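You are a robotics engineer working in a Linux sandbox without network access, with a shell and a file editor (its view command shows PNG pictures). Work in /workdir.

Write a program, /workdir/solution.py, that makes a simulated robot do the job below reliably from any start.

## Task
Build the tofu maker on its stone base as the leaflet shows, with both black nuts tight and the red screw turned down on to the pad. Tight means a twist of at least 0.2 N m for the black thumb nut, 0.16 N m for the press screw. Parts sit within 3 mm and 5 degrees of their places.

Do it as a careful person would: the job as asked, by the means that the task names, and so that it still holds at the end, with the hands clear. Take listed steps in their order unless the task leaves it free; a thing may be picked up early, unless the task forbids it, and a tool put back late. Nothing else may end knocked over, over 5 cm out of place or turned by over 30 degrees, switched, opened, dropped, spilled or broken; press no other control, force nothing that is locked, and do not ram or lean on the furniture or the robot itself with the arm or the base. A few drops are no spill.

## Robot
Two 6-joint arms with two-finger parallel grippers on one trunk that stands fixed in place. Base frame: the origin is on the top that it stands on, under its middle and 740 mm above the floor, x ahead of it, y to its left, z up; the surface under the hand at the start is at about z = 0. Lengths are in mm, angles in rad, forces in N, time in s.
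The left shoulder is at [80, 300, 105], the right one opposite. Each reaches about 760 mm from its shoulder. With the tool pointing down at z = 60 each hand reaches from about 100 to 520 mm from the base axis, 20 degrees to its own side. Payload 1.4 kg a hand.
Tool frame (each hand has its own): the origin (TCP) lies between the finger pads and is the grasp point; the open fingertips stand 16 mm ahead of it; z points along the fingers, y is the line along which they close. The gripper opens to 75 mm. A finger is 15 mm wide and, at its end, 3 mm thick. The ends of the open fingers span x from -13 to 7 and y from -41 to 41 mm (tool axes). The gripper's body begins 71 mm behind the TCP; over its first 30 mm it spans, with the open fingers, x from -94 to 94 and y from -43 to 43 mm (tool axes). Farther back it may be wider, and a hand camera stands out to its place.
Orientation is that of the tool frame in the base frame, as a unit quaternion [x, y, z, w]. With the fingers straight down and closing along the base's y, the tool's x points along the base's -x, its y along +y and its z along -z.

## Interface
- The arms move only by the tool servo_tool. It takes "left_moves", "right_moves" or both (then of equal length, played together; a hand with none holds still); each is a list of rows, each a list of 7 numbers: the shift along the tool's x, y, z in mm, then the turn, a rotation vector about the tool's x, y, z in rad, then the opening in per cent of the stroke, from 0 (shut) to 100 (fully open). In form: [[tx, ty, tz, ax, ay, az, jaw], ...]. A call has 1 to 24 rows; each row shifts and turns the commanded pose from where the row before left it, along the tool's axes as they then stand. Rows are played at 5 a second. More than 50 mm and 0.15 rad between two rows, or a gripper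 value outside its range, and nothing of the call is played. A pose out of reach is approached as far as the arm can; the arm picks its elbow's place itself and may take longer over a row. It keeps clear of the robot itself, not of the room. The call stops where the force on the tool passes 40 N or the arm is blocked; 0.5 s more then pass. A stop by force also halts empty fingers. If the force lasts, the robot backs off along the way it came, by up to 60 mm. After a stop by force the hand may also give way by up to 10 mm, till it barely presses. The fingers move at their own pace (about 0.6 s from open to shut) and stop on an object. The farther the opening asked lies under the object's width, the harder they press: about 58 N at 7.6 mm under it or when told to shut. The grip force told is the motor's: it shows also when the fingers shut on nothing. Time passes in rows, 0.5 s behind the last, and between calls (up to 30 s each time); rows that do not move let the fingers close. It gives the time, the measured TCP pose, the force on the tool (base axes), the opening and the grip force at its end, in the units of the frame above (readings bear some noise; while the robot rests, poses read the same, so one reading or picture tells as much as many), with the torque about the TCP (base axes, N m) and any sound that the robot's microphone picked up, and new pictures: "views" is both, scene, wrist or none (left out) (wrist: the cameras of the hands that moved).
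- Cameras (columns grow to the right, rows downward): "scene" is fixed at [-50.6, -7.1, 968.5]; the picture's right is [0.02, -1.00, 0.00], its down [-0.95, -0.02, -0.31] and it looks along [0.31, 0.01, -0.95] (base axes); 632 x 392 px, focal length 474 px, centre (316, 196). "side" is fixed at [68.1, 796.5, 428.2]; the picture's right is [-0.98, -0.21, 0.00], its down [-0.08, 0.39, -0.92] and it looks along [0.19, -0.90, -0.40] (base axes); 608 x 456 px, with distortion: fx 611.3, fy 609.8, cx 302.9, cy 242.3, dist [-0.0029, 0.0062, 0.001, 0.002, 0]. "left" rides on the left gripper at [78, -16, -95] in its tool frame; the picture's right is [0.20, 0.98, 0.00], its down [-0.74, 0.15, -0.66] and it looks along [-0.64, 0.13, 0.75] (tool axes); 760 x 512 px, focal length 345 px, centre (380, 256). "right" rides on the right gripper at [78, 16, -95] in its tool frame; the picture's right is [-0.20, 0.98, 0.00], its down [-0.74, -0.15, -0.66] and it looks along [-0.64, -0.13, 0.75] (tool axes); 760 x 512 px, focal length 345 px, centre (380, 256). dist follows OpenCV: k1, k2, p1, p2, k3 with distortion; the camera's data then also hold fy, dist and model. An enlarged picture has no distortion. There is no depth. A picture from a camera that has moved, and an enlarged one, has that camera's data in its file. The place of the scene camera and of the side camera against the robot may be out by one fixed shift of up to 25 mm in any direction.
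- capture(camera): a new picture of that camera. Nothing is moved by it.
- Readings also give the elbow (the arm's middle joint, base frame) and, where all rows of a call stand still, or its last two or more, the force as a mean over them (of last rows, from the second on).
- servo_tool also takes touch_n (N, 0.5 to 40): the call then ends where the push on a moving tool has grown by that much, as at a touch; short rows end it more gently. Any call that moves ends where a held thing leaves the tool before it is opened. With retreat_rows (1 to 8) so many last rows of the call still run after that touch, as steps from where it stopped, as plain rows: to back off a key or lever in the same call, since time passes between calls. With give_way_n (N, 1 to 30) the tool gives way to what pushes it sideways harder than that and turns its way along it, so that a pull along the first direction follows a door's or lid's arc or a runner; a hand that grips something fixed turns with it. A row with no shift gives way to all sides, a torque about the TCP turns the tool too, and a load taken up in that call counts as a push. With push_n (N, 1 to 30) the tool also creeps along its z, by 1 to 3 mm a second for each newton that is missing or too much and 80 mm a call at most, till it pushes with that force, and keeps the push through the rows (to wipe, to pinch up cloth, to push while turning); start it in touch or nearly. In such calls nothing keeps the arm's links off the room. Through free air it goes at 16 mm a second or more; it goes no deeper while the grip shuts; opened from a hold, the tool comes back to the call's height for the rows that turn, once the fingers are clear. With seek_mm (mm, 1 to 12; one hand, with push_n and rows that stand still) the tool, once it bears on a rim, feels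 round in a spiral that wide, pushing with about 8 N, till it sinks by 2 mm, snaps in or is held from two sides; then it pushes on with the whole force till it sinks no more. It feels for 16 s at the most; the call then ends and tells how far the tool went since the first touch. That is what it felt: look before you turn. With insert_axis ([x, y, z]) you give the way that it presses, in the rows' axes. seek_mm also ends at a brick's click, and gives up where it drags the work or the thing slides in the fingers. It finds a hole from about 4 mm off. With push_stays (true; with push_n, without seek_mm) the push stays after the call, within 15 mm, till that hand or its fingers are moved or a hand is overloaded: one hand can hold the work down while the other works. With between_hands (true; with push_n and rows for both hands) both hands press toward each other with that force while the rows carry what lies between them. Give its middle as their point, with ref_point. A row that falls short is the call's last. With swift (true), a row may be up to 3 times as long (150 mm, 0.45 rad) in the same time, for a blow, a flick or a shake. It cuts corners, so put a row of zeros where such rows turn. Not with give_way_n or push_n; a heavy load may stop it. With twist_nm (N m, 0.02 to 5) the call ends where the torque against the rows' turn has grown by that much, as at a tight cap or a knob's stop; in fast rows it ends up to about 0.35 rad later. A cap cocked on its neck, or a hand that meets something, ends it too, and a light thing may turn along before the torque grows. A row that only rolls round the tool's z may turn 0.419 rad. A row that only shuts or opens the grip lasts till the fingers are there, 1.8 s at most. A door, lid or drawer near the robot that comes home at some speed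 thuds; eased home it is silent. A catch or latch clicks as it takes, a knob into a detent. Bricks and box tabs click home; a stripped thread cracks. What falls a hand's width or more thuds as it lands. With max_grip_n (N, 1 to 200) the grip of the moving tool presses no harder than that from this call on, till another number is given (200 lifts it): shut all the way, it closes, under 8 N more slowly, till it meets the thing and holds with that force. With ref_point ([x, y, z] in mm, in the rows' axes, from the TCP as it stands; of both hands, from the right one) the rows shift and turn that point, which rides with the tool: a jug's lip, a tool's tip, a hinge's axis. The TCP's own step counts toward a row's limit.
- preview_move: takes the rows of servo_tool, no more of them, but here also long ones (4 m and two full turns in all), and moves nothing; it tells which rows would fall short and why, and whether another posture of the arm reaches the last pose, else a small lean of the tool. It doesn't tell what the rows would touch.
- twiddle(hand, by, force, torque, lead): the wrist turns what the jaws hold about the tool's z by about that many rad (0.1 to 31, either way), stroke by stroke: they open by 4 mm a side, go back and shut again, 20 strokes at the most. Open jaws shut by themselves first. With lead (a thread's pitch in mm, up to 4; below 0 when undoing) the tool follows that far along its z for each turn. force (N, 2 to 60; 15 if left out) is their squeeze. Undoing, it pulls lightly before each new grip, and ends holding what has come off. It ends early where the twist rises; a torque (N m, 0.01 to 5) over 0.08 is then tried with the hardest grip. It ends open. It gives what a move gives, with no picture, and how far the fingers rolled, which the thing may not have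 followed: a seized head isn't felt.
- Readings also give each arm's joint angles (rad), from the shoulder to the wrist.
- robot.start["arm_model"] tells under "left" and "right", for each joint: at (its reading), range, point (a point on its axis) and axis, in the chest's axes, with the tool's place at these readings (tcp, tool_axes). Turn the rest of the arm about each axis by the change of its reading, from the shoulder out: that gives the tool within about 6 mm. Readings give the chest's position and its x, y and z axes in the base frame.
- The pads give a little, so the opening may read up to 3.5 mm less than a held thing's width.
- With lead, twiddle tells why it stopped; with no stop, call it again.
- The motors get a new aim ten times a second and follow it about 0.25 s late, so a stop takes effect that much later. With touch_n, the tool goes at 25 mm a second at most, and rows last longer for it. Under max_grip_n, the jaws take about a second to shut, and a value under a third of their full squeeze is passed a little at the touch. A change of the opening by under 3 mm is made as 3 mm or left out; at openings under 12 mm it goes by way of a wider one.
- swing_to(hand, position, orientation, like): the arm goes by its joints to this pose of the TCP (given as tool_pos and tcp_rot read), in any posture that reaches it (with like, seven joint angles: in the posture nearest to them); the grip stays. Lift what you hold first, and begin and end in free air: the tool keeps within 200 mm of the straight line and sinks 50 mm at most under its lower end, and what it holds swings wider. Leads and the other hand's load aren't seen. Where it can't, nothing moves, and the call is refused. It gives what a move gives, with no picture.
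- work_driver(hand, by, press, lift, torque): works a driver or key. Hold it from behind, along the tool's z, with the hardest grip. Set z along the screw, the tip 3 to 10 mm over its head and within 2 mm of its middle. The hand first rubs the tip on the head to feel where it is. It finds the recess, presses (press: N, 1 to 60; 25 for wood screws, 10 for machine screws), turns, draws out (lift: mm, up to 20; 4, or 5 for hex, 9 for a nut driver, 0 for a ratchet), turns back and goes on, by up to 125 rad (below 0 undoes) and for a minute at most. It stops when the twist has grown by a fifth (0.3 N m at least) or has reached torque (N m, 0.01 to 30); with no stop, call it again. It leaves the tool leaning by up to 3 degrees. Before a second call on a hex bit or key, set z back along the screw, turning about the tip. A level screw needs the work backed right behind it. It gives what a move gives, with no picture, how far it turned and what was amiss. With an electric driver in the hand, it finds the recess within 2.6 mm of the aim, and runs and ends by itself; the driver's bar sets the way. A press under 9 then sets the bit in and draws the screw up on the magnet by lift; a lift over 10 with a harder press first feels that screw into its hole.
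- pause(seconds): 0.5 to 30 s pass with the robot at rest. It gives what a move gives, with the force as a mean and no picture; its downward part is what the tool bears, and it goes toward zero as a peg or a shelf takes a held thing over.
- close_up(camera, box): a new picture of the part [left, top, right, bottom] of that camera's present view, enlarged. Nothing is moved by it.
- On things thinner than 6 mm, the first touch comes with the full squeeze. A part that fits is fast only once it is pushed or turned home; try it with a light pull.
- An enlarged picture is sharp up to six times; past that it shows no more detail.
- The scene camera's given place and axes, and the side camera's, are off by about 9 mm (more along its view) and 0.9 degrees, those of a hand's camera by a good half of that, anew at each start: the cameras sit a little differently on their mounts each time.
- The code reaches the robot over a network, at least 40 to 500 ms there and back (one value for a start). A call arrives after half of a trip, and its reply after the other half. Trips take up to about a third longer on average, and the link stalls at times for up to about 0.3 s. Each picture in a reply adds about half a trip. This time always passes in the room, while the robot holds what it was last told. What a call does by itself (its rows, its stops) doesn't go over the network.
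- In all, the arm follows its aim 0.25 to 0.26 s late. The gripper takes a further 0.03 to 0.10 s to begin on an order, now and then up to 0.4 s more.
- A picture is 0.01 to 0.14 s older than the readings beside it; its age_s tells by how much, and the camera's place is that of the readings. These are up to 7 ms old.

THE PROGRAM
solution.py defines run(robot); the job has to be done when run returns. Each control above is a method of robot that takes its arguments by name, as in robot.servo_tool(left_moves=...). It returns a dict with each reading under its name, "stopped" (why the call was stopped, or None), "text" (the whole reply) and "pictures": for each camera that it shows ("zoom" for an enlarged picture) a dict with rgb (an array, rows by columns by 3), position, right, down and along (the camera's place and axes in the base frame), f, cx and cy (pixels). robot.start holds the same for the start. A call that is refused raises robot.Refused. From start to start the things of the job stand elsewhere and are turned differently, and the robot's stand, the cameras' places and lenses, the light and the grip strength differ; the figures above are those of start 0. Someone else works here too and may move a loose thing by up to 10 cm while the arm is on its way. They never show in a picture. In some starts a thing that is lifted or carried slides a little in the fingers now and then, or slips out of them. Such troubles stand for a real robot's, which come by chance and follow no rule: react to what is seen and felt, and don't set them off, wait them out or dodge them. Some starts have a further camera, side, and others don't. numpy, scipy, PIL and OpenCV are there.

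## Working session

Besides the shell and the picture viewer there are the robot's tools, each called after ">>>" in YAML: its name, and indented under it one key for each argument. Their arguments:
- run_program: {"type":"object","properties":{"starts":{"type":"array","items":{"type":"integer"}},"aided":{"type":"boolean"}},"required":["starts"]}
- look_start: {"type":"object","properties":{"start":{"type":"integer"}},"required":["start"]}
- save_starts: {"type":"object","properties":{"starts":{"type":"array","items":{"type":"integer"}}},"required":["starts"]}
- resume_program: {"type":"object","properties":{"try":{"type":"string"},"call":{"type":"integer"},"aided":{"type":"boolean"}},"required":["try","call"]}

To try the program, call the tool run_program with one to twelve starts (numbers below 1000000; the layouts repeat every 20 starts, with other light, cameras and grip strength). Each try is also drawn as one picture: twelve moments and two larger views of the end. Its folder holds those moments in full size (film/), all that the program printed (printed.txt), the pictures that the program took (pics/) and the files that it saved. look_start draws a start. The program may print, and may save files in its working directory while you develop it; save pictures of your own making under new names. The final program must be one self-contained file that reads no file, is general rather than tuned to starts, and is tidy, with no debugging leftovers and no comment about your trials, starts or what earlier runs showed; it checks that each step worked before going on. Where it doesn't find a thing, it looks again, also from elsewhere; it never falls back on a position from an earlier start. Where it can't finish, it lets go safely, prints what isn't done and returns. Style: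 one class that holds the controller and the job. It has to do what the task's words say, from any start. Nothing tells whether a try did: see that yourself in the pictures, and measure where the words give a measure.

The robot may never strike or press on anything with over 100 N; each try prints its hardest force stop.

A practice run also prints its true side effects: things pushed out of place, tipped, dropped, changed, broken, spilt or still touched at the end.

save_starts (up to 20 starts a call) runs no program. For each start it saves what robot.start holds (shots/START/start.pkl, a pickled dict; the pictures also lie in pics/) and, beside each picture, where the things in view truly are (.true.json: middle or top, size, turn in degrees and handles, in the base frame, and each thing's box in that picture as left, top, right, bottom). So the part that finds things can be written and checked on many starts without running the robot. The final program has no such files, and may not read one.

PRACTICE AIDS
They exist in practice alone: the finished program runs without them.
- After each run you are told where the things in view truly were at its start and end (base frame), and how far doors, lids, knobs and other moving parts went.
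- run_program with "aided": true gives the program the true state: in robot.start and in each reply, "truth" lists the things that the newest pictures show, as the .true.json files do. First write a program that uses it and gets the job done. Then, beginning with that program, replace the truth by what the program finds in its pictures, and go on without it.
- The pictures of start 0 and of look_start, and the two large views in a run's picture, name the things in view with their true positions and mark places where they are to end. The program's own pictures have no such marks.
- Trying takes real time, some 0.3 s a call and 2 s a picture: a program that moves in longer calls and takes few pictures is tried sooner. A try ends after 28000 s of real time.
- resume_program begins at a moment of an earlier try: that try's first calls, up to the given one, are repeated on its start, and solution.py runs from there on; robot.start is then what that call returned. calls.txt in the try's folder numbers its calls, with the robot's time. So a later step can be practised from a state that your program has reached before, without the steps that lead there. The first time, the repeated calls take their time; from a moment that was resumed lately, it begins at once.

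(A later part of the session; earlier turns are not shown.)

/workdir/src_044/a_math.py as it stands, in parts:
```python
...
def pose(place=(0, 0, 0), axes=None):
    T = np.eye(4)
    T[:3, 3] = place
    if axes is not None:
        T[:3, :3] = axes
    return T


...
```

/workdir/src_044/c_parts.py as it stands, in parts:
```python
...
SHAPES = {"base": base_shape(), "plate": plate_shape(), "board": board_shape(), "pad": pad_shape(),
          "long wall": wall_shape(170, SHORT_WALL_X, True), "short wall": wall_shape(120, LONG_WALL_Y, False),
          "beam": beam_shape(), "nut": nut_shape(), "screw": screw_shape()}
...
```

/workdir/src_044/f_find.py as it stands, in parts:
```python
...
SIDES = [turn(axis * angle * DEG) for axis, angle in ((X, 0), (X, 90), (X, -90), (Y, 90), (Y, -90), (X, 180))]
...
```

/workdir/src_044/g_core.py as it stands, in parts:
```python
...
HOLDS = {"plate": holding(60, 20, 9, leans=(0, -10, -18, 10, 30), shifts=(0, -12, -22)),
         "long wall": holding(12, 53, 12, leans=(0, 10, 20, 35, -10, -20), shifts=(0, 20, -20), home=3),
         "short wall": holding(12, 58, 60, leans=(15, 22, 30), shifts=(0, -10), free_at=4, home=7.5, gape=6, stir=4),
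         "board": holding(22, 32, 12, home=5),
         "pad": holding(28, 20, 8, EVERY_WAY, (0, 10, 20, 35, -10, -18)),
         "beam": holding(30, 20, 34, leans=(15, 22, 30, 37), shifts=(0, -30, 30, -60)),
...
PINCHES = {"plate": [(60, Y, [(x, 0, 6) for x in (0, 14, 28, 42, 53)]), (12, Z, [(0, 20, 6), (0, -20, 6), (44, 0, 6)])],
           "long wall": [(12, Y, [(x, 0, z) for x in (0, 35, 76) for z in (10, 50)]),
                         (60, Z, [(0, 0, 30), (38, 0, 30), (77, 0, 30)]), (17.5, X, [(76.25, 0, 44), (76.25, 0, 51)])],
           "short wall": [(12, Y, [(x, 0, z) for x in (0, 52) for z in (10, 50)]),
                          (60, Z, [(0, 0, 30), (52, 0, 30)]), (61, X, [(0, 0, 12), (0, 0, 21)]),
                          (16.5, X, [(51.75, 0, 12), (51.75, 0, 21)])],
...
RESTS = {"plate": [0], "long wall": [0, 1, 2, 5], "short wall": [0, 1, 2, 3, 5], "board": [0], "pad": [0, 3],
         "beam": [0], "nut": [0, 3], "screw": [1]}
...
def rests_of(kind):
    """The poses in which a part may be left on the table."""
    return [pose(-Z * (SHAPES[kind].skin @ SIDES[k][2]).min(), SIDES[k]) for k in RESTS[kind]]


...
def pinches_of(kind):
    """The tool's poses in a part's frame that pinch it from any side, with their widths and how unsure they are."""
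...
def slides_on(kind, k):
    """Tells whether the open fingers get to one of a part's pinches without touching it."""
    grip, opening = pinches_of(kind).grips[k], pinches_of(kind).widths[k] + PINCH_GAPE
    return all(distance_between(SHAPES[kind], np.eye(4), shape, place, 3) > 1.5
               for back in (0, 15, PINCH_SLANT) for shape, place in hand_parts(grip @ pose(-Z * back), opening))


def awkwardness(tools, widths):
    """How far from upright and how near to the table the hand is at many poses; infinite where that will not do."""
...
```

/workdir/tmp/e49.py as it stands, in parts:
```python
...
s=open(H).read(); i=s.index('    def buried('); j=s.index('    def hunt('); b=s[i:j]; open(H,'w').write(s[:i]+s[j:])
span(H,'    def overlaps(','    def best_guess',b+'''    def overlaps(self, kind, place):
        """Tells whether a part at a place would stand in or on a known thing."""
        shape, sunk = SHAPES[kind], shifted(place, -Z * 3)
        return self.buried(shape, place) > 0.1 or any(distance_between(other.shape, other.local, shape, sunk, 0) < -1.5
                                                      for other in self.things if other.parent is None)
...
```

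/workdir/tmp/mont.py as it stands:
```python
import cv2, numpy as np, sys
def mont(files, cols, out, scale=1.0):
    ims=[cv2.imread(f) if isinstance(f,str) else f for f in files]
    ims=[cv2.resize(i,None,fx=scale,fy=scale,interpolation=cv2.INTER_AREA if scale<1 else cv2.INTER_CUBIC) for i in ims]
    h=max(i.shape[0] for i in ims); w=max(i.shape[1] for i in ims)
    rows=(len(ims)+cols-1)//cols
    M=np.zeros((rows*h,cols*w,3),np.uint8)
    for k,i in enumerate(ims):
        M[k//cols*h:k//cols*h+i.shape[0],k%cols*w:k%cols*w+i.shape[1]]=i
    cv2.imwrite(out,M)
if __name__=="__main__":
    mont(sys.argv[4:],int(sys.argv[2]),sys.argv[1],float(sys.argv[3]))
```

```bash
cd /workdir && sed -n 128,460p src/g_core.py
```

```text
        self.left, self.right = self.arms
        for arm in self.arms:
            self.enrol(arm, np.diag(ERROR_SIGMA ** 2))
        self.scene = new_frame(camera_pose(robot.start["pictures"]["scene"]))
        self.scene_size = robot.start["pictures"]["scene"]["rgb"].shape[:2]
        self.enrol(self.scene, spread(11, 11, 15, 0.7, 0.7, 0.7))
        self.note(robot.start)

    # ------------------------------------------------------------ what is believed
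    # One Kalman filter holds the arms' errors, the scene camera's pose and the poses of all things.

    def enrol(self, owner, cov):
        owner.block = slice(len(self.cov), len(self.cov) + len(cov))
        self.cov = block_diag(self.cov, cov)

    def loosen(self, owner, cov):
        self.cov[owner.block, owner.block] += cov

    def add_thing(self, kind, place, cov):
        thing = new_frame(place, None, SHAPES[kind], 0.5)
        vars(thing).update(kind=kind, placed=False, share=0.0, misses=0, fall=None, checked=False,
                           hold=None, levels=[0.0], seats=[])
        self.enrol(thing, cov)
        self.things.append(thing)
        return thing

    def named(self, kind, placed=None):
        return [thing for thing in self.things if thing.kind == kind and placed in (None, thing.placed)]

    def relocate(self, thing, place, cov, parent=None):
        """Starts a thing's estimate afresh."""
        thing.local, thing.parent = place, parent
        self.cov[thing.block, :] = self.cov[:, thing.block] = 0
        self.loosen(thing, cov)

    def tie(self, thing, place, play):
        """Starts a thing's estimate afresh at a place on the base, which holds it there within some play."""
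        base = self.named("base")[0]
        effect = carrier(inverse(base.local) @ place)
        thing.local = place
        self.cov[thing.block, :] = effect @ self.cov[base.block, :]
        self.cov[:, thing.block] = self.cov[:, base.block] @ effect.T
        self.loosen(thing, play)

    def note(self, reply):
        """Takes in the readings of a reply."""
        for arm in self.arms:
            read = read_joints(reply, arm.hand)
            angles = solve_joints(arm.linkage, read_pose(reply, arm.hand), read)
            angles = read if angles is None else angles
            change = angles - arm.angles
            arm.angles, arm.way = angles, np.clip(arm.way + change / (0.12 * DEG), -1, 1)
            kept = np.ones(len(arm.error))
            kept[PLAY] = np.exp(-np.abs(change) / (2 * DEG) - 0.15 * (np.abs(change).max() > 1e-5))
            self.cov[arm.block, :] *= kept[:, None]
            self.cov[:, arm.block] *= kept
            self.loosen(arm, np.diag((1 - kept ** 2) * ERROR_SIGMA ** 2 + np.abs(change).max() * ERROR_DRIFT ** 2))
            set_error(arm, arm.error * kept)
            arm.opening = reply[arm.hand + "_opening"]
            arm.force, arm.torque = (np.array(reply[arm.hand + key]) for key in ("_wrist_force", "_ft_torque"))
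            for finger, side in zip(arm.fingers, (1, -1)):
                finger.local = pose(Y * side * arm.opening / 2)

    def view_of(self, picture, camera):
        return new_view(picture, camera, [part for arm in self.arms for part in arm.fingers + [arm.palm]])

    def effect_on(self, frames):
        """How the frames' poses change with the filter's state."""
        effect = np.zeros((6 * len(frames), len(self.cov)))
        for i, frame in enumerate(frames):
            arm = next((arm for arm in self.arms if arm.tool is frame), None)
            effect[6 * i:6 * i + 6, (arm or frame).block] = error_effect(arm) if arm else np.eye(6)
        return effect

    def match(self, views, bodies, eye, start, search=0.0, widest=10):
        """The best fit of bodies to views from a start, and from up to search sigmas off. Changes nothing."""
        frames, blockers = [eye] + bodies, self.things
        homes = [frame.local for frame in frames]
        effect = self.effect_on(frames)
        prior = effect @ self.cov @ effect.T + 1e-10 * np.eye(len(effect))
        best = None
        others = likely_steps(views[0], bodies, blockers, frames, prior * search ** 2, self.draws) if search else []
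        for start in [start] + others:
            for frame, home, step in zip(frames, homes, np.resize(start, (len(frames), 6))):
                frame.local = nudged(home, step)
            cov = fit(views, bodies, blockers, frames, prior, 4 if start.any() else widest, homes)
            shares, amounts = np.array([support(look_for(views, [body], blockers, 3)) for body in bodies]).T
            moved = np.concatenate([between(home, frame.local) for home, frame in zip(homes, frames)])
            merit = np.sqrt(amounts) @ np.maximum(shares - 0.3, 0) - 0.02 * moved @ np.linalg.solve(prior, moved)
            if best is None or merit > best.merit:
                best = SimpleNamespace(merit=merit, shares=shares, amounts=amounts, moved=moved, cov=cov,
                                       prior=prior, effect=effect)
        for frame, home in zip(frames, homes):
            frame.local = home
        return best

    def observe(self, views, widest=10):
        """Fits the things to one camera's views and updates the belief; gives the things that are where expected."""
        eye = views[0].frame.parent or views[0].frame
        lying = [thing for thing in self.things if thing.parent is None and thing.fall is None]
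        bodies = [thing for thing in lying if sum(outline(view, thing, self.things).weight.sum() for view in views) > 4]
        for thing in lying:
            thing.share = 0.0
            self.loosen(thing, ON_TABLE)
        if not bodies:
            return []
        found = self.match(views, bodies, eye, np.zeros(6), 0, widest)
        unsure = np.sqrt(np.diag(found.prior)[3:6]).max() > 1 * DEG
        if unsure or np.average(found.shares, weights=found.amounts + 1e-6) < 0.55:
            found = self.match(views, bodies, eye, found.moved, 1.2 if unsure else 2.5)
        if eye is not self.scene and found.shares.max() > FOUND:
            for body, share in zip(bodies, found.shares):
                body.misses = 0 if share > SEEN else body.misses + (share < 0.25)
        while True:
            for body, share in zip(bodies, found.shares):
                body.share = share
            if found.shares.min() >= SEEN:
                break
            keep = found.shares >= min(SEEN, found.shares.min() + 0.15)
            bodies = [body for body, kept in zip(bodies, keep) if kept]
            if not bodies:
                return []
            found = self.match(views, bodies, eye, found.moved.reshape(-1, 6)[np.r_[True, keep]])
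        gain = np.linalg.solve(found.prior, found.effect @ self.cov).T
        self.cov += gain @ (found.cov - found.prior) @ gain.T
        self.cov = (self.cov + self.cov.T) / 2
        self.correct(gain @ found.moved)
        return bodies

    def trial_fit(self, views, thing, start, prior, widest=10):
        """How well a thing alone fits views from a start, and where. Changes nothing."""
        home, thing.local = thing.local, start
        blockers = [body for body in self.things if body is not thing] + [thing]
        cov = fit(views, [thing], blockers, [thing], prior, widest)
        share, amount = support(look_for(views, [thing], blockers, 3))
        place, thing.local = thing.local, home
        return SimpleNamespace(share=share, amount=amount, place=place, cov=cov)

    def track(self, arm):
        """Fits what a hand holds to its newest picture; searches farther where it has slid in the fingers."""
        thing = arm.held
        best = self.trial_fit([arm.view], thing, thing.local, thing.slack + carried(IN_HAND, thing.local))
        if best.share < thing.usual - 0.07:
            prior = carried(spread(3, 0.5, 3, 1, 4, 1), thing.local)
            slides = [pose((x, 0, z), turn(Y * tip * DEG))
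                      for x in (-7, 0, 7) for z in (-6, 0, 6, 12) for tip in (-10, 0, 10)]
            slid = max((self.trial_fit([arm.view], thing, slide @ thing.local, prior) for slide in slides),
                       key=lambda trial: trial.share)
            best = slid if slid.share > max(best.share + 0.04, FOUND) else best
        if best.share >= SEEN:
            thing.local, thing.slack = best.place, best.cov
        thing.share = best.share
        thing.usual += 0.5 * (max(thing.share, 0.6) - thing.usual)

    def correct(self, step):
        for frame in self.things + [self.scene]:
            frame.local = nudged(frame.local, step[frame.block])
        for arm in self.arms:
            set_error(arm, arm.error + step[arm.block])

    def calibrate(self, arm):
        """Finds how the hand camera sits on its mount, from the open fingers in its first picture."""
        views = [new_view(self.robot.start["pictures"][arm.hand], arm.camera)]
        mount, prior = arm.camera.local, spread(4, 4, 8, 0.35, 0.35, 0.35)
        trials = []
        for shift in [np.zeros(3)] + [way * axis for axis in np.diag([5.0, 5, 10]) for way in (1, -1)]:
            arm.camera.local = nudged(mount, np.r_[shift, 0, 0, 0])
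            fit(views, arm.fingers, [], [arm.camera], prior, 12, [mount])
            trials.append((support(look_for(views, arm.fingers, [], 3))[0], arm.camera.local))
        share, arm.camera.local = max(trials, key=lambda trial: trial[0])
        if share < SEEN:
            raise Trouble("the %s camera does not show the fingers" % arm.hand)

    # ------------------------------------------------------------ moving

    def play(self, arm, aims, rest=0, look=False, **options):
        """Sends joint aims as rows, then rest rows that stand still; tells whether the twist stopped the call."""
        poses = [arm.command]
        for aim in aims:
            goal = arm.command if aim is None else forward(arm.linkage, aim)[0]
            poses += straight(poses[-1], goal, 45.0, 0.145)
        poses += poses[-1:] * rest
        rows = [[*map(float, between(a, b)), float(100 * arm.jaw / STROKE)] for a, b in zip(poses, poses[1:])]
        for first in range(0, len(rows), 24):
            last = min(first + 24, len(rows))
            views = {"views": "wrist"} if look and last == len(rows) else {}
            reply = self.robot.servo_tool(**{arm.hand + "_moves": rows[first:last]}, **views, **options)
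            arm.command = poses[last]
            self.note(reply)
            stopped = reply["stopped"] or ("out of reach" if "approached as far as" in reply["text"] else None)
            if stopped:
                arm.command = read_pose(reply, arm.hand)
                if "the measured one" not in reply["text"]:
                    arm.command = nearest_on(poses[first:last + 1], arm.command)
            if arm.held and ("left the tool" in reply["text"] or arm.opening < arm.held.hold.width - 6):
                self.forget(self.release(arm, 0))
                raise Trouble("the %s slipped out of the %s hand" % (self.lost[-1].kind, arm.hand))
            if stopped and "twist_nm" in options and "torque" in stopped:
                return True
            if stopped:
                raise Trouble("the %s arm was stopped: %s" % (arm.hand, stopped))
        if look:
            arm.view = self.view_of(reply["pictures"][arm.hand], arm.camera)
            if arm.held:
                self.track(arm)
            self.observe([arm.view])
        return False

    def release(self, arm, fall):
        """Notes that what a hand held is free, and may have fallen that far; gives the thing."""
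        thing, arm.held = arm.held, None
        self.relocate(thing, world(thing), spread(3, 3, 3, 3, 3, 3))
        thing.fall = fall
        return thing

    def follow(self, arm, path, pace=30.0, look=False, free=True):
        """Moves along a path of joint readings. In free air, learns how far the joints rest from their aims."""
        start = arm.angles
        aims = aims_for(arm, paced(arm, path, pace))
        self.play(arm, aims, rest=1 if look else 0, look=look)
        if free:
            learn_lag(arm, start, aims[-1], path[-1] - path[-2])

    def glide(self, arm, goal, pace=20.0, **options):
        """Moves the tool straight to a true pose."""
        path = path_through(arm, straight(arm.tool.local, goal), arm.angles)
        if path is None:
            raise Trouble("a pose is out of the %s arm's reach" % arm.hand)
        self.follow(arm, path, pace, **options)

    def look(self, arm):
        self.play(arm, [], rest=1, look=True)

    def set_jaw(self, arm, opening, rest=1, **options):
        arm.jaw = opening
        self.play(arm, [], rest=1 + rest, **options)

    # ------------------------------------------------------------ keeping clear

    def clearance(self, arm, angles, opening, skip=None, load=None, limit=30.0, floor=-99.0):
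        """How near hand, wrist and load come to anything, the arm's own foot and a floor included, up to the limit."""
        T = true_pose(arm, angles)
        parts = hand_parts(T, opening) + [(arm.lens.shape, T)] + ([(load.shape, T @ load.local)] if load else [])
        joints = apply(arm.foot, forward(arm.linkage, angles)[1])
        limbs = np.vstack([np.linspace(joints[2], joints[3], 7), joints[4:]])
        skins = [apply(place, shape.skin) for shape, place in parts]
        skin, foot = np.vstack(skins), joints[0] * (1, 1, 0)
        to_table = min(np.vstack(skins[2:])[:, 2].min(), skin[:, 2].min() - floor)
        to_robot = min(np.hypot(*skins[2].T[:2]).min() - 78, distance_to_line(skin, foot, foot + Z * joints[1, 2]) - 70,
                       distance_to_line(skin, *joints[1:3]) - 57)
        limit = min(limit, to_table, to_robot)
        for body in self.things + self.holders + self.fences + [MAST]:
            if body.parent is None and body is not skip:
                limit = distance_to(body.shape, apply(inverse(body.local), limbs), limit + 45) - 45
                for shape, place in parts:
                    limit = distance_between(body.shape, body.local, shape, place, limit)
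        return limit

    def lifted(self, arm, place, height, near):
        """The readings with the tool straight above a pose, leaning outward no more than it has to."""
        outward = unit((place[:3, 3] - arm.linkage.point[0]) * (1, 1, 0))
        for margin in (min(3 * DEG, joint_room(arm, near) - 0.3 * DEG), 0.0):
            for lean in np.arange(0, 60, 4) * DEG:
                goal = pose((*place[:2, 3], height), turn(cross(outward, Z) * lean) @ place[:3, :3])
                angles = angles_for(arm, goal, near, margin)
                if angles is not None:
                    return angles
        return None

    def rise(self, arm, angles, height):
        """The path straight up from a posture, or None."""
        place, path = true_pose(arm, angles), [angles]
        for level in np.arange(height, place[2, 3] + 5, -20.0)[::-1]:
            path.append(self.lifted(arm, place, level, path[-1]))
            if path[-1] is None:
                return None
        return path

    def lift(self, arm, by, look=False):
        path = self.rise(arm, arm.angles, arm.tool.local[2, 3] + by)
        if path is None:
            raise Trouble("the %s hand cannot rise" % arm.hand)
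        self.follow(arm, np.array(path), 10, look)

    def floor(self):
        """The height that a hand keeps above on its way: that of the tallest thing whose place may be unknown."""
        known = any(np.trace(self.cov[base.block, base.block][:2, :2]) < 8 ** 2 for base in self.named("base"))
        return 70.0 if known else POST_TOP + 8

    def route(self, arm, goal, opening):
        """The three legs of a clear way to the goal readings: up, across and down, as low as can be; or None."""
        ends = [true_pose(arm, angles)[2, 3] for angles in (arm.angles, goal)]
        best = (-np.inf, None)
        for height in [0] + list(np.arange(max(ends), 340, 25.0)):
            up, down = self.rise(arm, arm.angles, height), self.rise(arm, goal, height)
            if up and down:
                count = int(np.abs(down[-1] - up[-1]).max() / (2.5 * DEG)) + 2
                across = list(np.linspace(up[-1], down[-1], count))
                least = 18.0
                for angles in across[::-1]:
                    least = self.clearance(arm, angles, opening, None, arm.held, least, self.floor())
                    if least < best[0] + 1:
                        break
                if least >= best[0] + 1:
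                    best = (least, (up, across, down[::-1]))
                if least >= 17:
                    break
        return best[1] if best[0] >= 3 else None

    def go(self, arm, goal, jaw=None, look=False):
        """Goes to a true pose by a clear way, setting the fingers once it has risen."""
        angles, jaw = angles_for(arm, goal), arm.jaw if jaw is None else jaw
        if angles is None:
            raise Trouble("a pose is out of the %s arm's reach" % arm.hand)
        legs = self.route(arm, angles, max(arm.opening, jaw))
        if legs is None and goal is not PARKS[arm.hand]:
            self.park(arm)
            legs = self.route(arm, angles, max(arm.opening, jaw))
        if legs is None:
            raise Trouble("the %s arm finds no clear way" % arm.hand)
        for leg, last in zip(legs, (False, len(legs[2]) < 2, True)):
            if len(leg) > 1:
                self.follow(arm, np.array([arm.angles] + leg[1:]), 25.0 if arm.held else 35.0, look and last)
            arm.jaw = jaw

    def park(self, arm):
        if np.linalg.norm(PARKS[arm.hand][:3, 3] - arm.tool.local[:3, 3]) > 40:
            self.go(arm, PARKS[arm.hand])

    def travel(self, arm, goal, jaw=None):
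        """Parks the other hand, goes to a true pose and looks."""
        self.park(self.right if arm is self.left else self.left)
        self.go(arm, goal, jaw, look=True)
```

```bash
cd /workdir && export OMP_NUM_THREADS=1 PYTHONPATH=tmp && (timeout 500 python3 tmp/t5.py 1 pad:5:3 pad:3:3 > tmp/o1.txt 2>&1 &  timeout 500 python3 tmp/t5.py 2 nut:5:3 nut:3:3 > tmp/o2.txt 2>&1; wait); cat tmp/o1.txt tmp/o2.txt
cat > tmp/t17.py <<'E'
from dev import *
# table-only feasibility: which rests connect
for kind in PINCHES:
    p=pinches_of(kind); ok=np.array([slides_on(kind,k) for k in range(len(p.widths))]) if kind in('pad','nut') else np.ones(len(p.widths),bool)
    rests=[pose(-Z*(SHAPES[kind].skin@R[2]).min(),R) for R in SIDES]
    spins=HOLDS[kind].spins
    print(kind,len(p.widths))
    for a in range(6):
        A=np.array([awkwardness(rests[a]@s@p.grips,p.widths) for s in spins]).min(0)
        print('  side',a,'takes',int((np.isfinite(A)&ok).sum()),'to',{RESTS[kind][i]:int((np.isfinite(A+awkwardness(r@p.grips,p.widths))&ok).sum()) for i,r in enumerate(rests_of(kind))})
E
python3 tmp/t17.py
```

```text
Traceback (most recent call last):
  File "/workdir/tmp/t5.py", line 1, in <module>
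    from dev import *
  File "/workdir/tmp/dev.py", line 3, in <module>
    open('/workdir/tmp/all.py','w').write(_src); exec(compile(_src,'/workdir/tmp/all.py','exec'))
                                                 ~~~~^^^^^^^^^^^^^^^^^^^^^^^^^^^^^^^^^^^^^^^^^^^^
  File "/workdir/tmp/all.py", line 12, in <module>
    import cv2
ModuleNotFoundError: No module named 'cv2'
Traceback (most recent call last):
  File "/workdir/tmp/t5.py", line 1, in <module>
    from dev import *
  File "/workdir/tmp/dev.py", line 3, in <module>
    open('/workdir/tmp/all.py','w').write(_src); exec(compile(_src,'/workdir/tmp/all.py','exec'))
                                                 ~~~~^^^^^^^^^^^^^^^^^^^^^^^^^^^^^^^^^^^^^^^^^^^^
  File "/workdir/tmp/all.py", line 12, in <module>
    import cv2
ModuleNotFoundError: No module named 'cv2'Traceback (most recent call last):
  File "/workdir/tmp/t17.py", line 1, in <module>
    from dev import *
  File "/workdir/tmp/dev.py", line 3, in <module>
    open('/workdir/tmp/all.py','w').write(_src); exec(compile(_src,'/workdir/tmp/all.py','exec'))
                                                 ~~~~^^^^^^^^^^^^^^^^^^^^^^^^^^^^^^^^^^^^^^^^^^^^
  File "/workdir/tmp/all.py", line 12, in <module>
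    import cv2
ModuleNotFoundError: No module named 'cv2'
```

```bash
cd /workdir && export OMP_NUM_THREADS=1 && (timeout 400 python3 tmp/t5.py 1 pad:5:3 pad:3:3 > tmp/o1.txt 2>&1 &  timeout 400 python3 tmp/t5.py 2 nut:5:3 nut:3:3 > tmp/o2.txt 2>&1; wait); cat tmp/o1.txt tmp/o2.txt; timeout 170 python3 tmp/t17.py
```

```text
pad 5 [ 416 -206] -17 FAIL 2s
pad 5 [237 -25] -61 FAIL 3s
pad 5 [301 -86] -75 FAIL 3s
pad 3 [235  -5] 48 FAIL 2s
pad 3 [229  15] -5 FAIL 2s
pad 3 [161  44] 165 FAIL 2s
nut 5 [234 229] 33 FAIL 1s
nut 5 [ 165 -121] -122 FAIL 1s
nut 5 [192 -19] -118 FAIL 1s
nut 3 [367 -93] -26 FAIL 1s
nut 3 [207 275] -114 FAIL 1s
nut 3 [245  40] 78 FAIL 1s
plate 7200
  side 0 takes 520 to {0: 520}
  side 1 takes 1432 to {0: 0}
  side 2 takes 1432 to {0: 0}
  side 3 takes 4570 to {0: 147}
  side 4 takes 4570 to {0: 147}
  side 5 takes 520 to {0: 0}
long wall 9900
  side 0 takes 1972 to {0: 1972, 1: 28, 2: 28, 5: 0}
  side 1 takes 1004 to {0: 56, 1: 502, 2: 502, 5: 2}
  side 2 takes 1004 to {0: 56, 1: 502, 2: 502, 5: 2}
  side 3 takes 5672 to {0: 718, 1: 112, 2: 112, 5: 718}
  side 4 takes 5672 to {0: 718, 1: 112, 2: 112, 5: 718}
  side 5 takes 1742 to {0: 0, 1: 1, 2: 1, 5: 1742}
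short wall 9000
  side 0 takes 1756 to {0: 1756, 1: 6, 2: 6, 3: 143, 5: 0}
  side 1 takes 1224 to {0: 12, 1: 612, 2: 612, 3: 36, 5: 92}
  side 2 takes 1224 to {0: 12, 1: 612, 2: 612, 3: 36, 5: 92}
  side 3 takes 3442 to {0: 412, 1: 61, 2: 61, 3: 1368, 5: 412}
  side 4 takes 3442 to {0: 412, 1: 61, 2: 61, 3: 1368, 5: 412}
  side 5 takes 2072 to {0: 0, 1: 46, 2: 46, 3: 143, 5: 2072}
board 6300
  side 0 takes 946 to {0: 946}
  side 1 takes 1032 to {0: 0}
  side 2 takes 1032 to {0: 0}
  side 3 takes 4386 to {0: 439}
  side 4 takes 4386 to {0: 439}
  side 5 takes 1228 to {0: 0}
pad 2700
  side 0 takes 302 to {0: 302, 3: 0}
  side 1 takes 1660 to {0: 0, 3: 574}
  side 2 takes 1660 to {0: 0, 3: 574}
  side 3 takes 1660 to {0: 0, 3: 574}
  side 4 takes 1660 to {0: 0, 3: 574}
  side 5 takes 218 to {0: 0, 3: 0}
beam 4500
  side 0 takes 462 to {0: 462}
  side 1 takes 896 to {0: 0}
  side 2 takes 896 to {0: 0}
  side 3 takes 3512 to {0: 224}
  side 4 takes 3512 to {0: 224}
  side 5 takes 462 to {0: 0}
nut 1800
  side 0 takes 162 to {0: 162, 3: 0}
  side 1 takes 1080 to {0: 0, 3: 360}
  side 2 takes 1080 to {0: 0, 3: 360}
  side 3 takes 1080 to {0: 0, 3: 360}
  side 4 takes 1080 to {0: 0, 3: 360}
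  side 5 takes 98 to {0: 0, 3: 0}
screw 2700
  side 0 takes 936 to {1: 88}
  side 1 takes 1052 to {1: 472}
  side 2 takes 1052 to {1: 472}
  side 3 takes 806 to {1: 322}
  side 4 takes 837 to {1: 31}
  side 5 takes 546 to {1: 28}
```

```bash
cd /workdir && cat tmp/ed.py; cat tmp/devjob.py; cat tmp/drop4.py; cat src/j_turn.py
```

```text
def sub(p,old,new,n=1):
    s=open(p).read(); assert old in s,(p,old); open(p,'w').write(s.replace(old,new) if n==0 else s.replace(old,new,n))
def span(p,a,b,new):
    s=open(p).read(); i=s.index(a); j=s.index(b,i) if b else len(s); open(p,'w').write(s[:i]+new+s[j:])
A,B,C,D,E,F,G,H,I,J,K=['/workdir/src/'+n+'.py' for n in 'a_math b_shape c_parts d_fit e_arm f_find g_core h_find i_handle j_turn k_job'.split()]
DEV='/workdir/tmp/devjob.py'


# ======================= dev only
import pickle, time, traceback, os, glob
np.set_printoptions(precision=1,suppress=True,linewidth=170)
NAMES={'tofu maker base':'base','drain plate':'plate','long mould wall':'long wall','short mould wall':'short wall','pressing board':'board','pressure pad':'pad','cross beam':'beam','black thumb nut':'nut','press screw':'screw'}
SHORT={'base':'B','plate':'P','long wall':'L','short wall':'S','board':'Bd','pad':'Pd','beam':'Bm','nut':'N','screw':'Sc'}
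def d6(v): return np.r_[v[:3],v[3:]/DEG]
LOG=[None]; SAVE=[True]
def log(*a):
    if LOG[0] is None: LOG[0]=open('log.txt','w')
    print(*a,file=LOG[0],flush=True)
def overlay(view,bodies,blockers,scale=1):
    im=cv2.resize(view.rgb[...,::-1],None,fx=scale,fy=scale,interpolation=cv2.INTER_CUBIC).copy()
    for b in bodies:
        s=outline(view,b,blockers)
        for p,a,l,lb in zip(s.pixel,s.along,s.length,s.limb):
            q=[tuple((((p+k*a*min(l,14)*0.25)+0.5)*scale*16-8).astype(int).tolist()) for k in(-1,1)]
            cv2.line(im,q[0],q[1],(0,255,0) if lb else (255,255,0),1,cv2.LINE_AA,4)
    return im
def bare(r):
    return dict(r,pictures={c:{k:v for k,v in p.items() if k!='rgb'} for c,p in r.get('pictures',{}).items()})
class Counting:
    def __init__(s,r):
        s._r=r; s.n=0; s.start=r.start; s.Refused=r.Refused; s.last=r.start; s.truth=r.start.get('truth')
        s.f=open('rec.pkl','wb') if SAVE[0] else None
        if s.f: pickle.dump(('start',{},bare(r.start)),s.f)
    def __getattr__(s,k):
        f=getattr(s._r,k)
        def g(**kw):
            s.n+=1
            try: r=f(**kw)
            except s.Refused as e:
                if s.f: pickle.dump((k,kw,str(e)),s.f); s.f.flush()
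                raise
            if s.f: pickle.dump((k,kw,bare(r)),s.f); s.f.flush()
            if 't' in r: s.last=r
            if r.get('truth'): s.truth=r['truth']
            extra=[l for l in r.get('text','').split('\n') if l and not l.startswith(('t:','left_','right_','chest','left joints','right joints','taken'))]
            if extra and k=='servo_tool': log(f'  #{s.n} TEXT',extra)
            return r
        return g
class Dev(TofuBuilder):
    def __init__(s,robot):
        super().__init__(Counting(robot))
    def from_truth(s):
        for t in s.robot.start['truth']:
            if t['name'] in NAMES:
                k=NAMES[t['name']]
                s.add_thing(k,flat_pose(*t['centre'][:2],t['foot_top_z'][0],t['yaw']*DEG),spread(1,1,1,3,3,3) if k=='screw' else spread(1,1,.6,.8,.3,1) if 'wall' in k else spread(1,1,.05,.03,.03,1))
    def err(s,b):
        T=world(b); ts=[t for t in s.robot.truth or [] if NAMES.get(t['name'])==b.kind]
        if not ts: return ''
        c=apply(T,(b.shape.skin.min(0)+b.shape.skin.max(0))/2)
        t=min(ts,key=lambda t:np.linalg.norm(c[:2]-t['centre'][:2])); z=apply(T,b.shape.skin)[:,2].min()
        return '(%.0f %.0f %.0f%s)'%(*(c[:2]-t['centre'][:2]),z-t['foot_top_z'][0],' tilt%s'%t['tilt'] if t.get('tilt') else '')
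    def observe(s,views,*a,**k):
        t0=time.process_time(); r=super().observe(views,*a,**k)
        if SAVE[0]: cv2.imwrite(f'o{s.robot.n:04d}.jpg',overlay(views[0],s.things,s.things))
        log(f'  #{s.robot.n} t={s.robot.last["t"]} cpu{time.process_time()-t0:.1f} seen',' '.join(f"{SHORT[b.kind]}{int(b.share*100)}{s.err(b) if any(b is x for x in r) else '!'}" for b in s.things if b.share and b.parent is None))
        return r
    def track(s,arm):
        h=arm.held.local; super().track(arm); d=d6(between(np.eye(4),arm.held.local@inverse(h)))
        log(f'  #{s.robot.n} held {arm.held.kind} {arm.held.share:.2f} op {arm.opening} grip {s.robot.last[arm.hand+"_grip_force"]}',d,s.err(arm.held),'SLID' if np.abs(d).max()>3 else '')
    def pick(s,arm,thing,hold):
        log('PICK',arm.hand,thing.kind,thing.local[:3,3]); return super().pick(arm,thing,hold)
    def follow(s,arm,path,*a,**k):
        r=super().follow(arm,path,*a,**k)
        log(f'#{s.robot.n} {arm.hand} at',arm.tool.local[:3,3],'miss',d6(gap(arm.tool.local,true_pose(arm,path[-1]))),'F',arm.force)
        return r
    def discover(s,view):
        t0=time.process_time(); super().discover(view); log('DISCOVER cpu %.1f missing'%(time.process_time()-t0),s.missing())
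    def follow_lead(s,scene,thing,spot):
        s._views=[]; log('FOLLOW',thing.kind,spot[:3,3],spot[:3,2]); r=super().follow_lead(scene,thing,spot)
        if SAVE[0]:
            lite=lambda v:dict(rgb=v.rgb,f=v.f,centre=v.centre,cam=world(v.frame),hands=[world(h) for h in v.hands])
            pickle.dump(dict(kind=thing.kind,views=[lite(v) for v in [scene]+s._views],things=[(t.kind,t.local) for t in s.things],truth=s.robot.truth,last=thing.local,seats=thing.seats,levels=thing.levels,lead=spot,first=lite(s.first_scene),first_known=s.first_known,found=r and r.place),open('h%04d.pkl'%s.robot.n,'wb'))
            if r:
                b=new_frame(r.place,None,thing.shape); cv2.imwrite('h%04d.jpg'%s.robot.n,np.hstack([overlay(v,[b],s.things+[b]) for v in s._views]))
        if r: h=thing.local; thing.local=r.place; log('FOUND',thing.kind,r.place[:3,3],'z axis',r.place[:3,2].round(2).tolist(),'%.2f'%r.share,s.err(thing)); thing.local=h
        del s._views
        return r
    def marked(s,view,kind):
        v=super().marked(view,kind); getattr(s,'_views',[]).append(v); return v
    def advance(s):
        if SAVE[0]: s.dump('s%04d'%s.robot.n)
        return super().advance()
    def install(s,kind,place):
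        log('INSTALL',kind,'call',s.robot.n,'t',s.robot.last['t'],'cpu %.0f'%time.process_time())
        return super().install(kind,place)
    def dump(s,name):
        r=s.robot; s.robot=None; v=[(a,a.__dict__.pop('view',None)) for a in s.arms]
        sh=[(t,t.shape) for t in s.things+s.lost]; fs=s.first_scene
        if fs is not None:
            if not os.path.exists('first.pkl'): pickle.dump(fs,open('first.pkl','wb'))
            s.first_scene=os.path.abspath('first.pkl')
        for t,_ in sh: t.shape=None
        pickle.dump(dict({k:v for k,v in s.__dict__.items() if not callable(v) and k!='mishaps'},calls=r.n),open(name+'.pkl','wb')); s.robot=r
        for t,x in sh: t.shape=x
        s.first_scene=fs
        for a,x in v: a.view=x
    def load(s,f):
        r=s.robot; s.__dict__.update(pickle.load(open(f,'rb'))); s.robot=r; s.mishaps=(Trouble,r.Refused); s.left,s.right=s.arms; r.n=s.calls
        for a in s.arms: vars(a).setdefault('tried',[]); vars(a).setdefault('lag',LAG_START); vars(a).setdefault('lag_cov',np.diag(LAG_SIGMA**2))
        vars(s).setdefault('scene_size',(392,632)); vars(s).setdefault('lost',[]); vars(s).setdefault('failed',[])
        if not vars(s).get('first_known'): s.first_known=[(t.kind,t.local) for t in pickle.load(open(sorted(glob.glob(os.path.dirname(f)+'/s*.pkl'))[0],'rb'))['things']]
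        if isinstance(vars(s).get('first_scene'),str): s.first_scene=pickle.load(open(os.path.dirname(f)+'/first.pkl','rb'))
        for a in s.arms: a.palm.shape=PALM; a.fingers[0].shape,a.fingers[1].shape=FINGERS[1],FINGERS[-1]
        for t in s.things+s.lost: t.shape=SHAPES[t.kind]; vars(t).setdefault('levels',[0.]); vars(t).setdefault('hold',None); vars(t).setdefault('seats',[t.origin] if hasattr(t,'origin') else [])
    def carry_on(s):
        s.survey=lambda:None; s.calibrate=lambda a:None
        s.build()
class Drop(Dev):
    def plan(s,seed,p):
        s.rng=np.random.default_rng(seed); s.todo=[k for k in KIT[1:] if s.rng.uniform()<p.get(k,0.25)]; s.count=None
    def survey(s):
        super().survey()
        if s.named("pad")[0].local[0,3]<105: s.todo=[]
    def pick(s,arm,thing,hold):
        s.count=None
        r=super().pick(arm,thing,hold)
        if thing.kind in s.todo and hasattr(hold,'put') and s.rng.uniform()<(0.9 if arm is s.left else 0.3) and getattr(s,'spared',None) is not thing:
            s.todo.remove(thing.kind); s.count=int(s.rng.choice([0,1,1,2,2,3])); s.spared=thing
        return r
    def play(s,arm,aims,*a,**k):
        if arm.held and s.count is not None and len(aims)>2:
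            s.count-=1
            if s.count<0:
                s.count=None; super().play(arm,aims[:int(s.rng.integers(1,len(aims)))])
                t=s.release(arm,0); s.set_jaw(arm,min(75,arm.opening+14),rest=3); s.forget(t)
                log('DROP',t.kind,t.local[:3,3]); print('DROP',t.kind,t.local[:3,3].round().astype(int).tolist(),end=' ')
                raise Trouble('.')
        return super().play(arm,aims,*a,**k)
    def recover(s,thing):
        super().recover(thing); print(' found',thing.local[:3,3].round().astype(int).tolist(),int(np.arccos(thing.local[2,2])/DEG),s.err(thing))
def run(robot):
    s=Drop(robot); s.plan(int(abs(robot.start['left_tool_pos'][0]*10+robot.start['right_tool_pos'][2]*1000)),{})
    try: s.build()
    except Exception as e: traceback.print_exc(file=LOG[0]); print('CRASH',s.robot.n,repr(e))
    log('END',s.robot.n,s.robot.last['t'],time.process_time())

    # ------------------------------------------------------------ screwing
    # The wrist cannot point straight down at this height, so the leaning hand swings round the thread's axis.

    def facing(self, arm, seat, height, angle):
        """A threaded part's pose at a height over its seat, turned by an angle from the way the arm reaches out."""
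        out = seat[:3, 3] - arm.linkage.point[0]
        return flat_pose(*(seat[:3, 3] + Z * height), np.arctan2(out[1], out[0]) + angle)

    def widest_swing(self, arm, seat, height, grip, choices):
        """The first of the angles (deg) to which the hand can swing either way."""
        for angle in np.array(choices) * DEG:
            if all(angles_for(arm, self.facing(arm, seat, height, way * angle) @ grip) is not None for way in (1, -1)):
                return angle
        raise Trouble("the %s hand has no room to turn" % arm.hand)

    def swing(self, arm, start, grip, by, sink=0.0, load=0.0, **options):
        """Sets the jaws, then turns the hand about a pose's upright as it sinks; tells if the twist stopped it."""
        count = int(abs(by) / 0.125) + 1
        steps = [start @ flat_pose(0, 0, -sink * s, by * s) @ grip for s in np.arange(1, count + 1) / count]
        path = path_through(arm, steps, arm.angles)
        if path is None:
            raise Trouble("a pose is out of the %s arm's reach" % arm.hand)
        stopped = self.play(arm, [None] + aims_for(arm, path[1:] + strain(arm, start[:3, 3], -Z * load)), **options)
        log("swing", round(by / DEG), stopped, d6(gap(steps[-1], arm.tool.local)), arm.force, arm.torque.round(2).tolist(), arm.opening, self.robot.last["t"])
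        return stopped

    def holds_fast(self, arm):
        """Tells whether what is in the hand stays down under a light pull."""
        height, point = arm.tool.local[2, 3], world(arm.held)[:3, 3]
        self.play(arm, [slack_aim(arm, arm.angles) + strain(arm, point, Z * pull) for pull in (0, 2.5, 5, 7)], rest=1)
        self.relax(arm)
        log("pull", arm.tool.local[2, 3] - height, arm.force)
        return arm.tool.local[2, 3] - height < 2.5

    def start_thread(self, arm, seat):
        """Sets what is held on its thread and turns it till that holds it; then leaves it to the thread."""
        spec, unveer = HOLDS[arm.held.kind], flat_pose(0, 0, 0, np.pi - yaw_of(arm.held.hold.grip))
        for _ in range(3):
            grip = unveer @ inverse(arm.held.local)
            first = self.widest_swing(arm, seat(), spec.entry + 16, grip, range(60, 0, -10)) - 5 * DEG
            self.lower(arm, lambda: self.facing(arm, seat(), 0, first) @ unveer, spec.entry, spec.free_at, spec.home)
            height, grip = self.offset_from(arm, seat())[2], unveer @ inverse(arm.held.local)
            last = self.widest_swing(arm, seat(), height, grip, (60, 45, 30, 15))
            self.swing(arm, self.facing(arm, seat(), height, first), grip, -first - last, load=3.0, look=True)
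            if self.holds_fast(arm):
                return self.inspect(self.let_go(arm, spec.gape, 1))
        raise Trouble("the %s does not take on its thread" % arm.held.kind)

    def regrip(self, arm, thing, seat, grip, most, look=False):
        """Opens the fingers and swings them back round a part, lobe by lobe, up to an angle; gives that angle."""
        ahead = self.facing(arm, seat, max(thing.local[2, 3] - seat[2, 3], 0), 0)
        now = wrap(yaw_of(arm.tool.local @ inverse(grip)) - yaw_of(ahead))
        by = min((most + 8 * DEG - now) // (60 * DEG) * 60 * DEG, most - now)
        arm.jaw = HOLDS[thing.kind].width + 16
        self.swing(arm, ahead @ flat_pose(0, 0, 0, now), grip, by)
        wanted = ahead @ flat_pose(0, 0, 0, now + by) @ grip
        miss = gap(arm.tool.local, wanted)[:3]
        arm.command = shifted(arm.command, -0.6 * miss)
        if look or np.linalg.norm(miss) > 2:
            self.glide(arm, wanted, 5, look=look, free=False)
        return now + by

    def run_down(self, arm, thing, seat, grip, free):
        """Turns a started part in light strokes till it meets its seat; adds the twists read as it ran to free."""
        thread = THREADS[thing.kind]
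        for count in range(50):
            half = self.widest_swing(arm, seat(), max(thing.local[2, 3] - seat()[2, 3], 0), grip, (60, 45, 30))
            first = self.regrip(arm, thing, seat(), grip, half, look=count % 3 == 0)
            height = max(thing.local[2, 3] - seat()[2, 3], 0)
            start, arm.jaw = self.facing(arm, seat(), height, first), 0
            sink = min(height, thread.pitch * (first + half) / (2 * np.pi))
            stopped = self.swing(arm, start, grip, -first - half, sink, max_grip_n=thread.squeeze, twist_nm=0.15)
            if not -4.5 < arm.opening - HOLDS[thing.kind].width < 5:
                raise Trouble("the fingers do not close on the " + thing.kind)
            yaw = yaw_of(arm.tool.local @ inverse(grip))
            height = max(height - thread.pitch * wrap(yaw_of(start) - yaw) / (2 * np.pi), 0)
            thing.local = flat_pose(*(seat()[:3, 3] + Z * height), yaw)
            self.loosen(thing, spread(0.1, 0.1, 0.3, 0.1, 0.1, 3))
            if stopped or height < 0.3 and count % 6 == 5:
                return
            free.append(arm.torque[2])
        raise Trouble("the %s does not run down" % thing.kind)

    def tighten(self, arm, thing, seat, grip, free):
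        """Turns a seated part on in small steps; tells whether it took its twist. Free is the reading with no twist."""
        tight = THREADS[thing.kind].tight
        self.regrip(arm, thing, seat(), grip, 55 * DEG, look=True)
        self.set_jaw(arm, 0, max_grip_n=200)
        aim, start, twists = present_aim(arm), arm.angles, [0.0]
        about, held = thing.local[:3, 3], arm.tool.local
        for angle in np.arange(1.5, 60, 1.5) * DEG:
            angles = angles_for(arm, pose(about, turn(-Z * angle)) @ pose(-about) @ held, start)
            if angles is None:
                break
            self.play(arm, [aim + angles - start], rest=2)
            twists.append(arm.torque[2] - free)
            if twists[-1] > tight:
                self.play(arm, [], rest=2)
                twists.append(arm.torque[2] - free)
            log("tight", round(angle / DEG, 1), d6(gap(held, arm.tool.local)), arm.force, np.round(twists[-2:], 2).tolist(), arm.opening)
            if min(twists[-2:]) > tight:
                return True
        return False

    def on_thread(self, thing, seat):
        offset = thing.local[:3, 3] - seat[:3, 3]
        return thing.fall is None and np.hypot(*offset[:2]) < 4 and -4 < offset[2] < HOLDS[thing.kind].home

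    def screw_on(self, thing, seat):
        """Fetches a threaded part unless it is on its thread, turns it down to seat() and tightens it."""
        arm, spec = self.left, HOLDS[thing.kind]
        grip, free = spec.grips[0][1], []
        if not self.on_thread(thing, seat()):
            self.start_thread(self.fetch(thing, seat()), seat)
        if not self.on_thread(thing, seat()):
            raise Trouble("the %s is not on its thread" % thing.kind)
        height = thing.local[2, 3] - seat()[2, 3]
        angle = wrap(yaw_of(thing.local) - yaw_of(self.facing(arm, seat(), 0, 0)), 60 * DEG)
        self.relocate(thing, self.facing(arm, seat(), height, angle), spread(0.5, 0.5, 1, 0.1, 0.1, 3))
        self.travel(arm, self.facing(arm, seat(), height + 35, angle) @ grip, spec.width + 16)
        self.steer(arm, lambda: self.facing(arm, seat(), height + 20, angle) @ grip, (3, 4, 2))
        self.steer(arm, lambda: self.facing(arm, seat(), height, angle) @ grip, (2, 2, 2))
        try:
            for _ in range(5):
                self.run_down(arm, thing, seat, grip, free)
                if self.tighten(arm, thing, seat, grip, np.median(free or [0.1])):
                    break
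            else:
                raise Trouble("the %s does not come tight" % thing.kind)
        finally:
            thing.fall, thing.levels = 0, [seat()[2, 3]]
            self.relax(arm)
            self.set_jaw(arm, spec.width + 16, rest=2)
            self.lift(arm, 30)
        self.inspect(thing)
        log("SET", thing.kind, thing.local[:3, 3] - seat()[:3, 3])
        if thing.fall is not None or not self.sits(thing.local, thing.kind, seat(), 3):
            raise Trouble("the %s is not down on its seat" % thing.kind)
```

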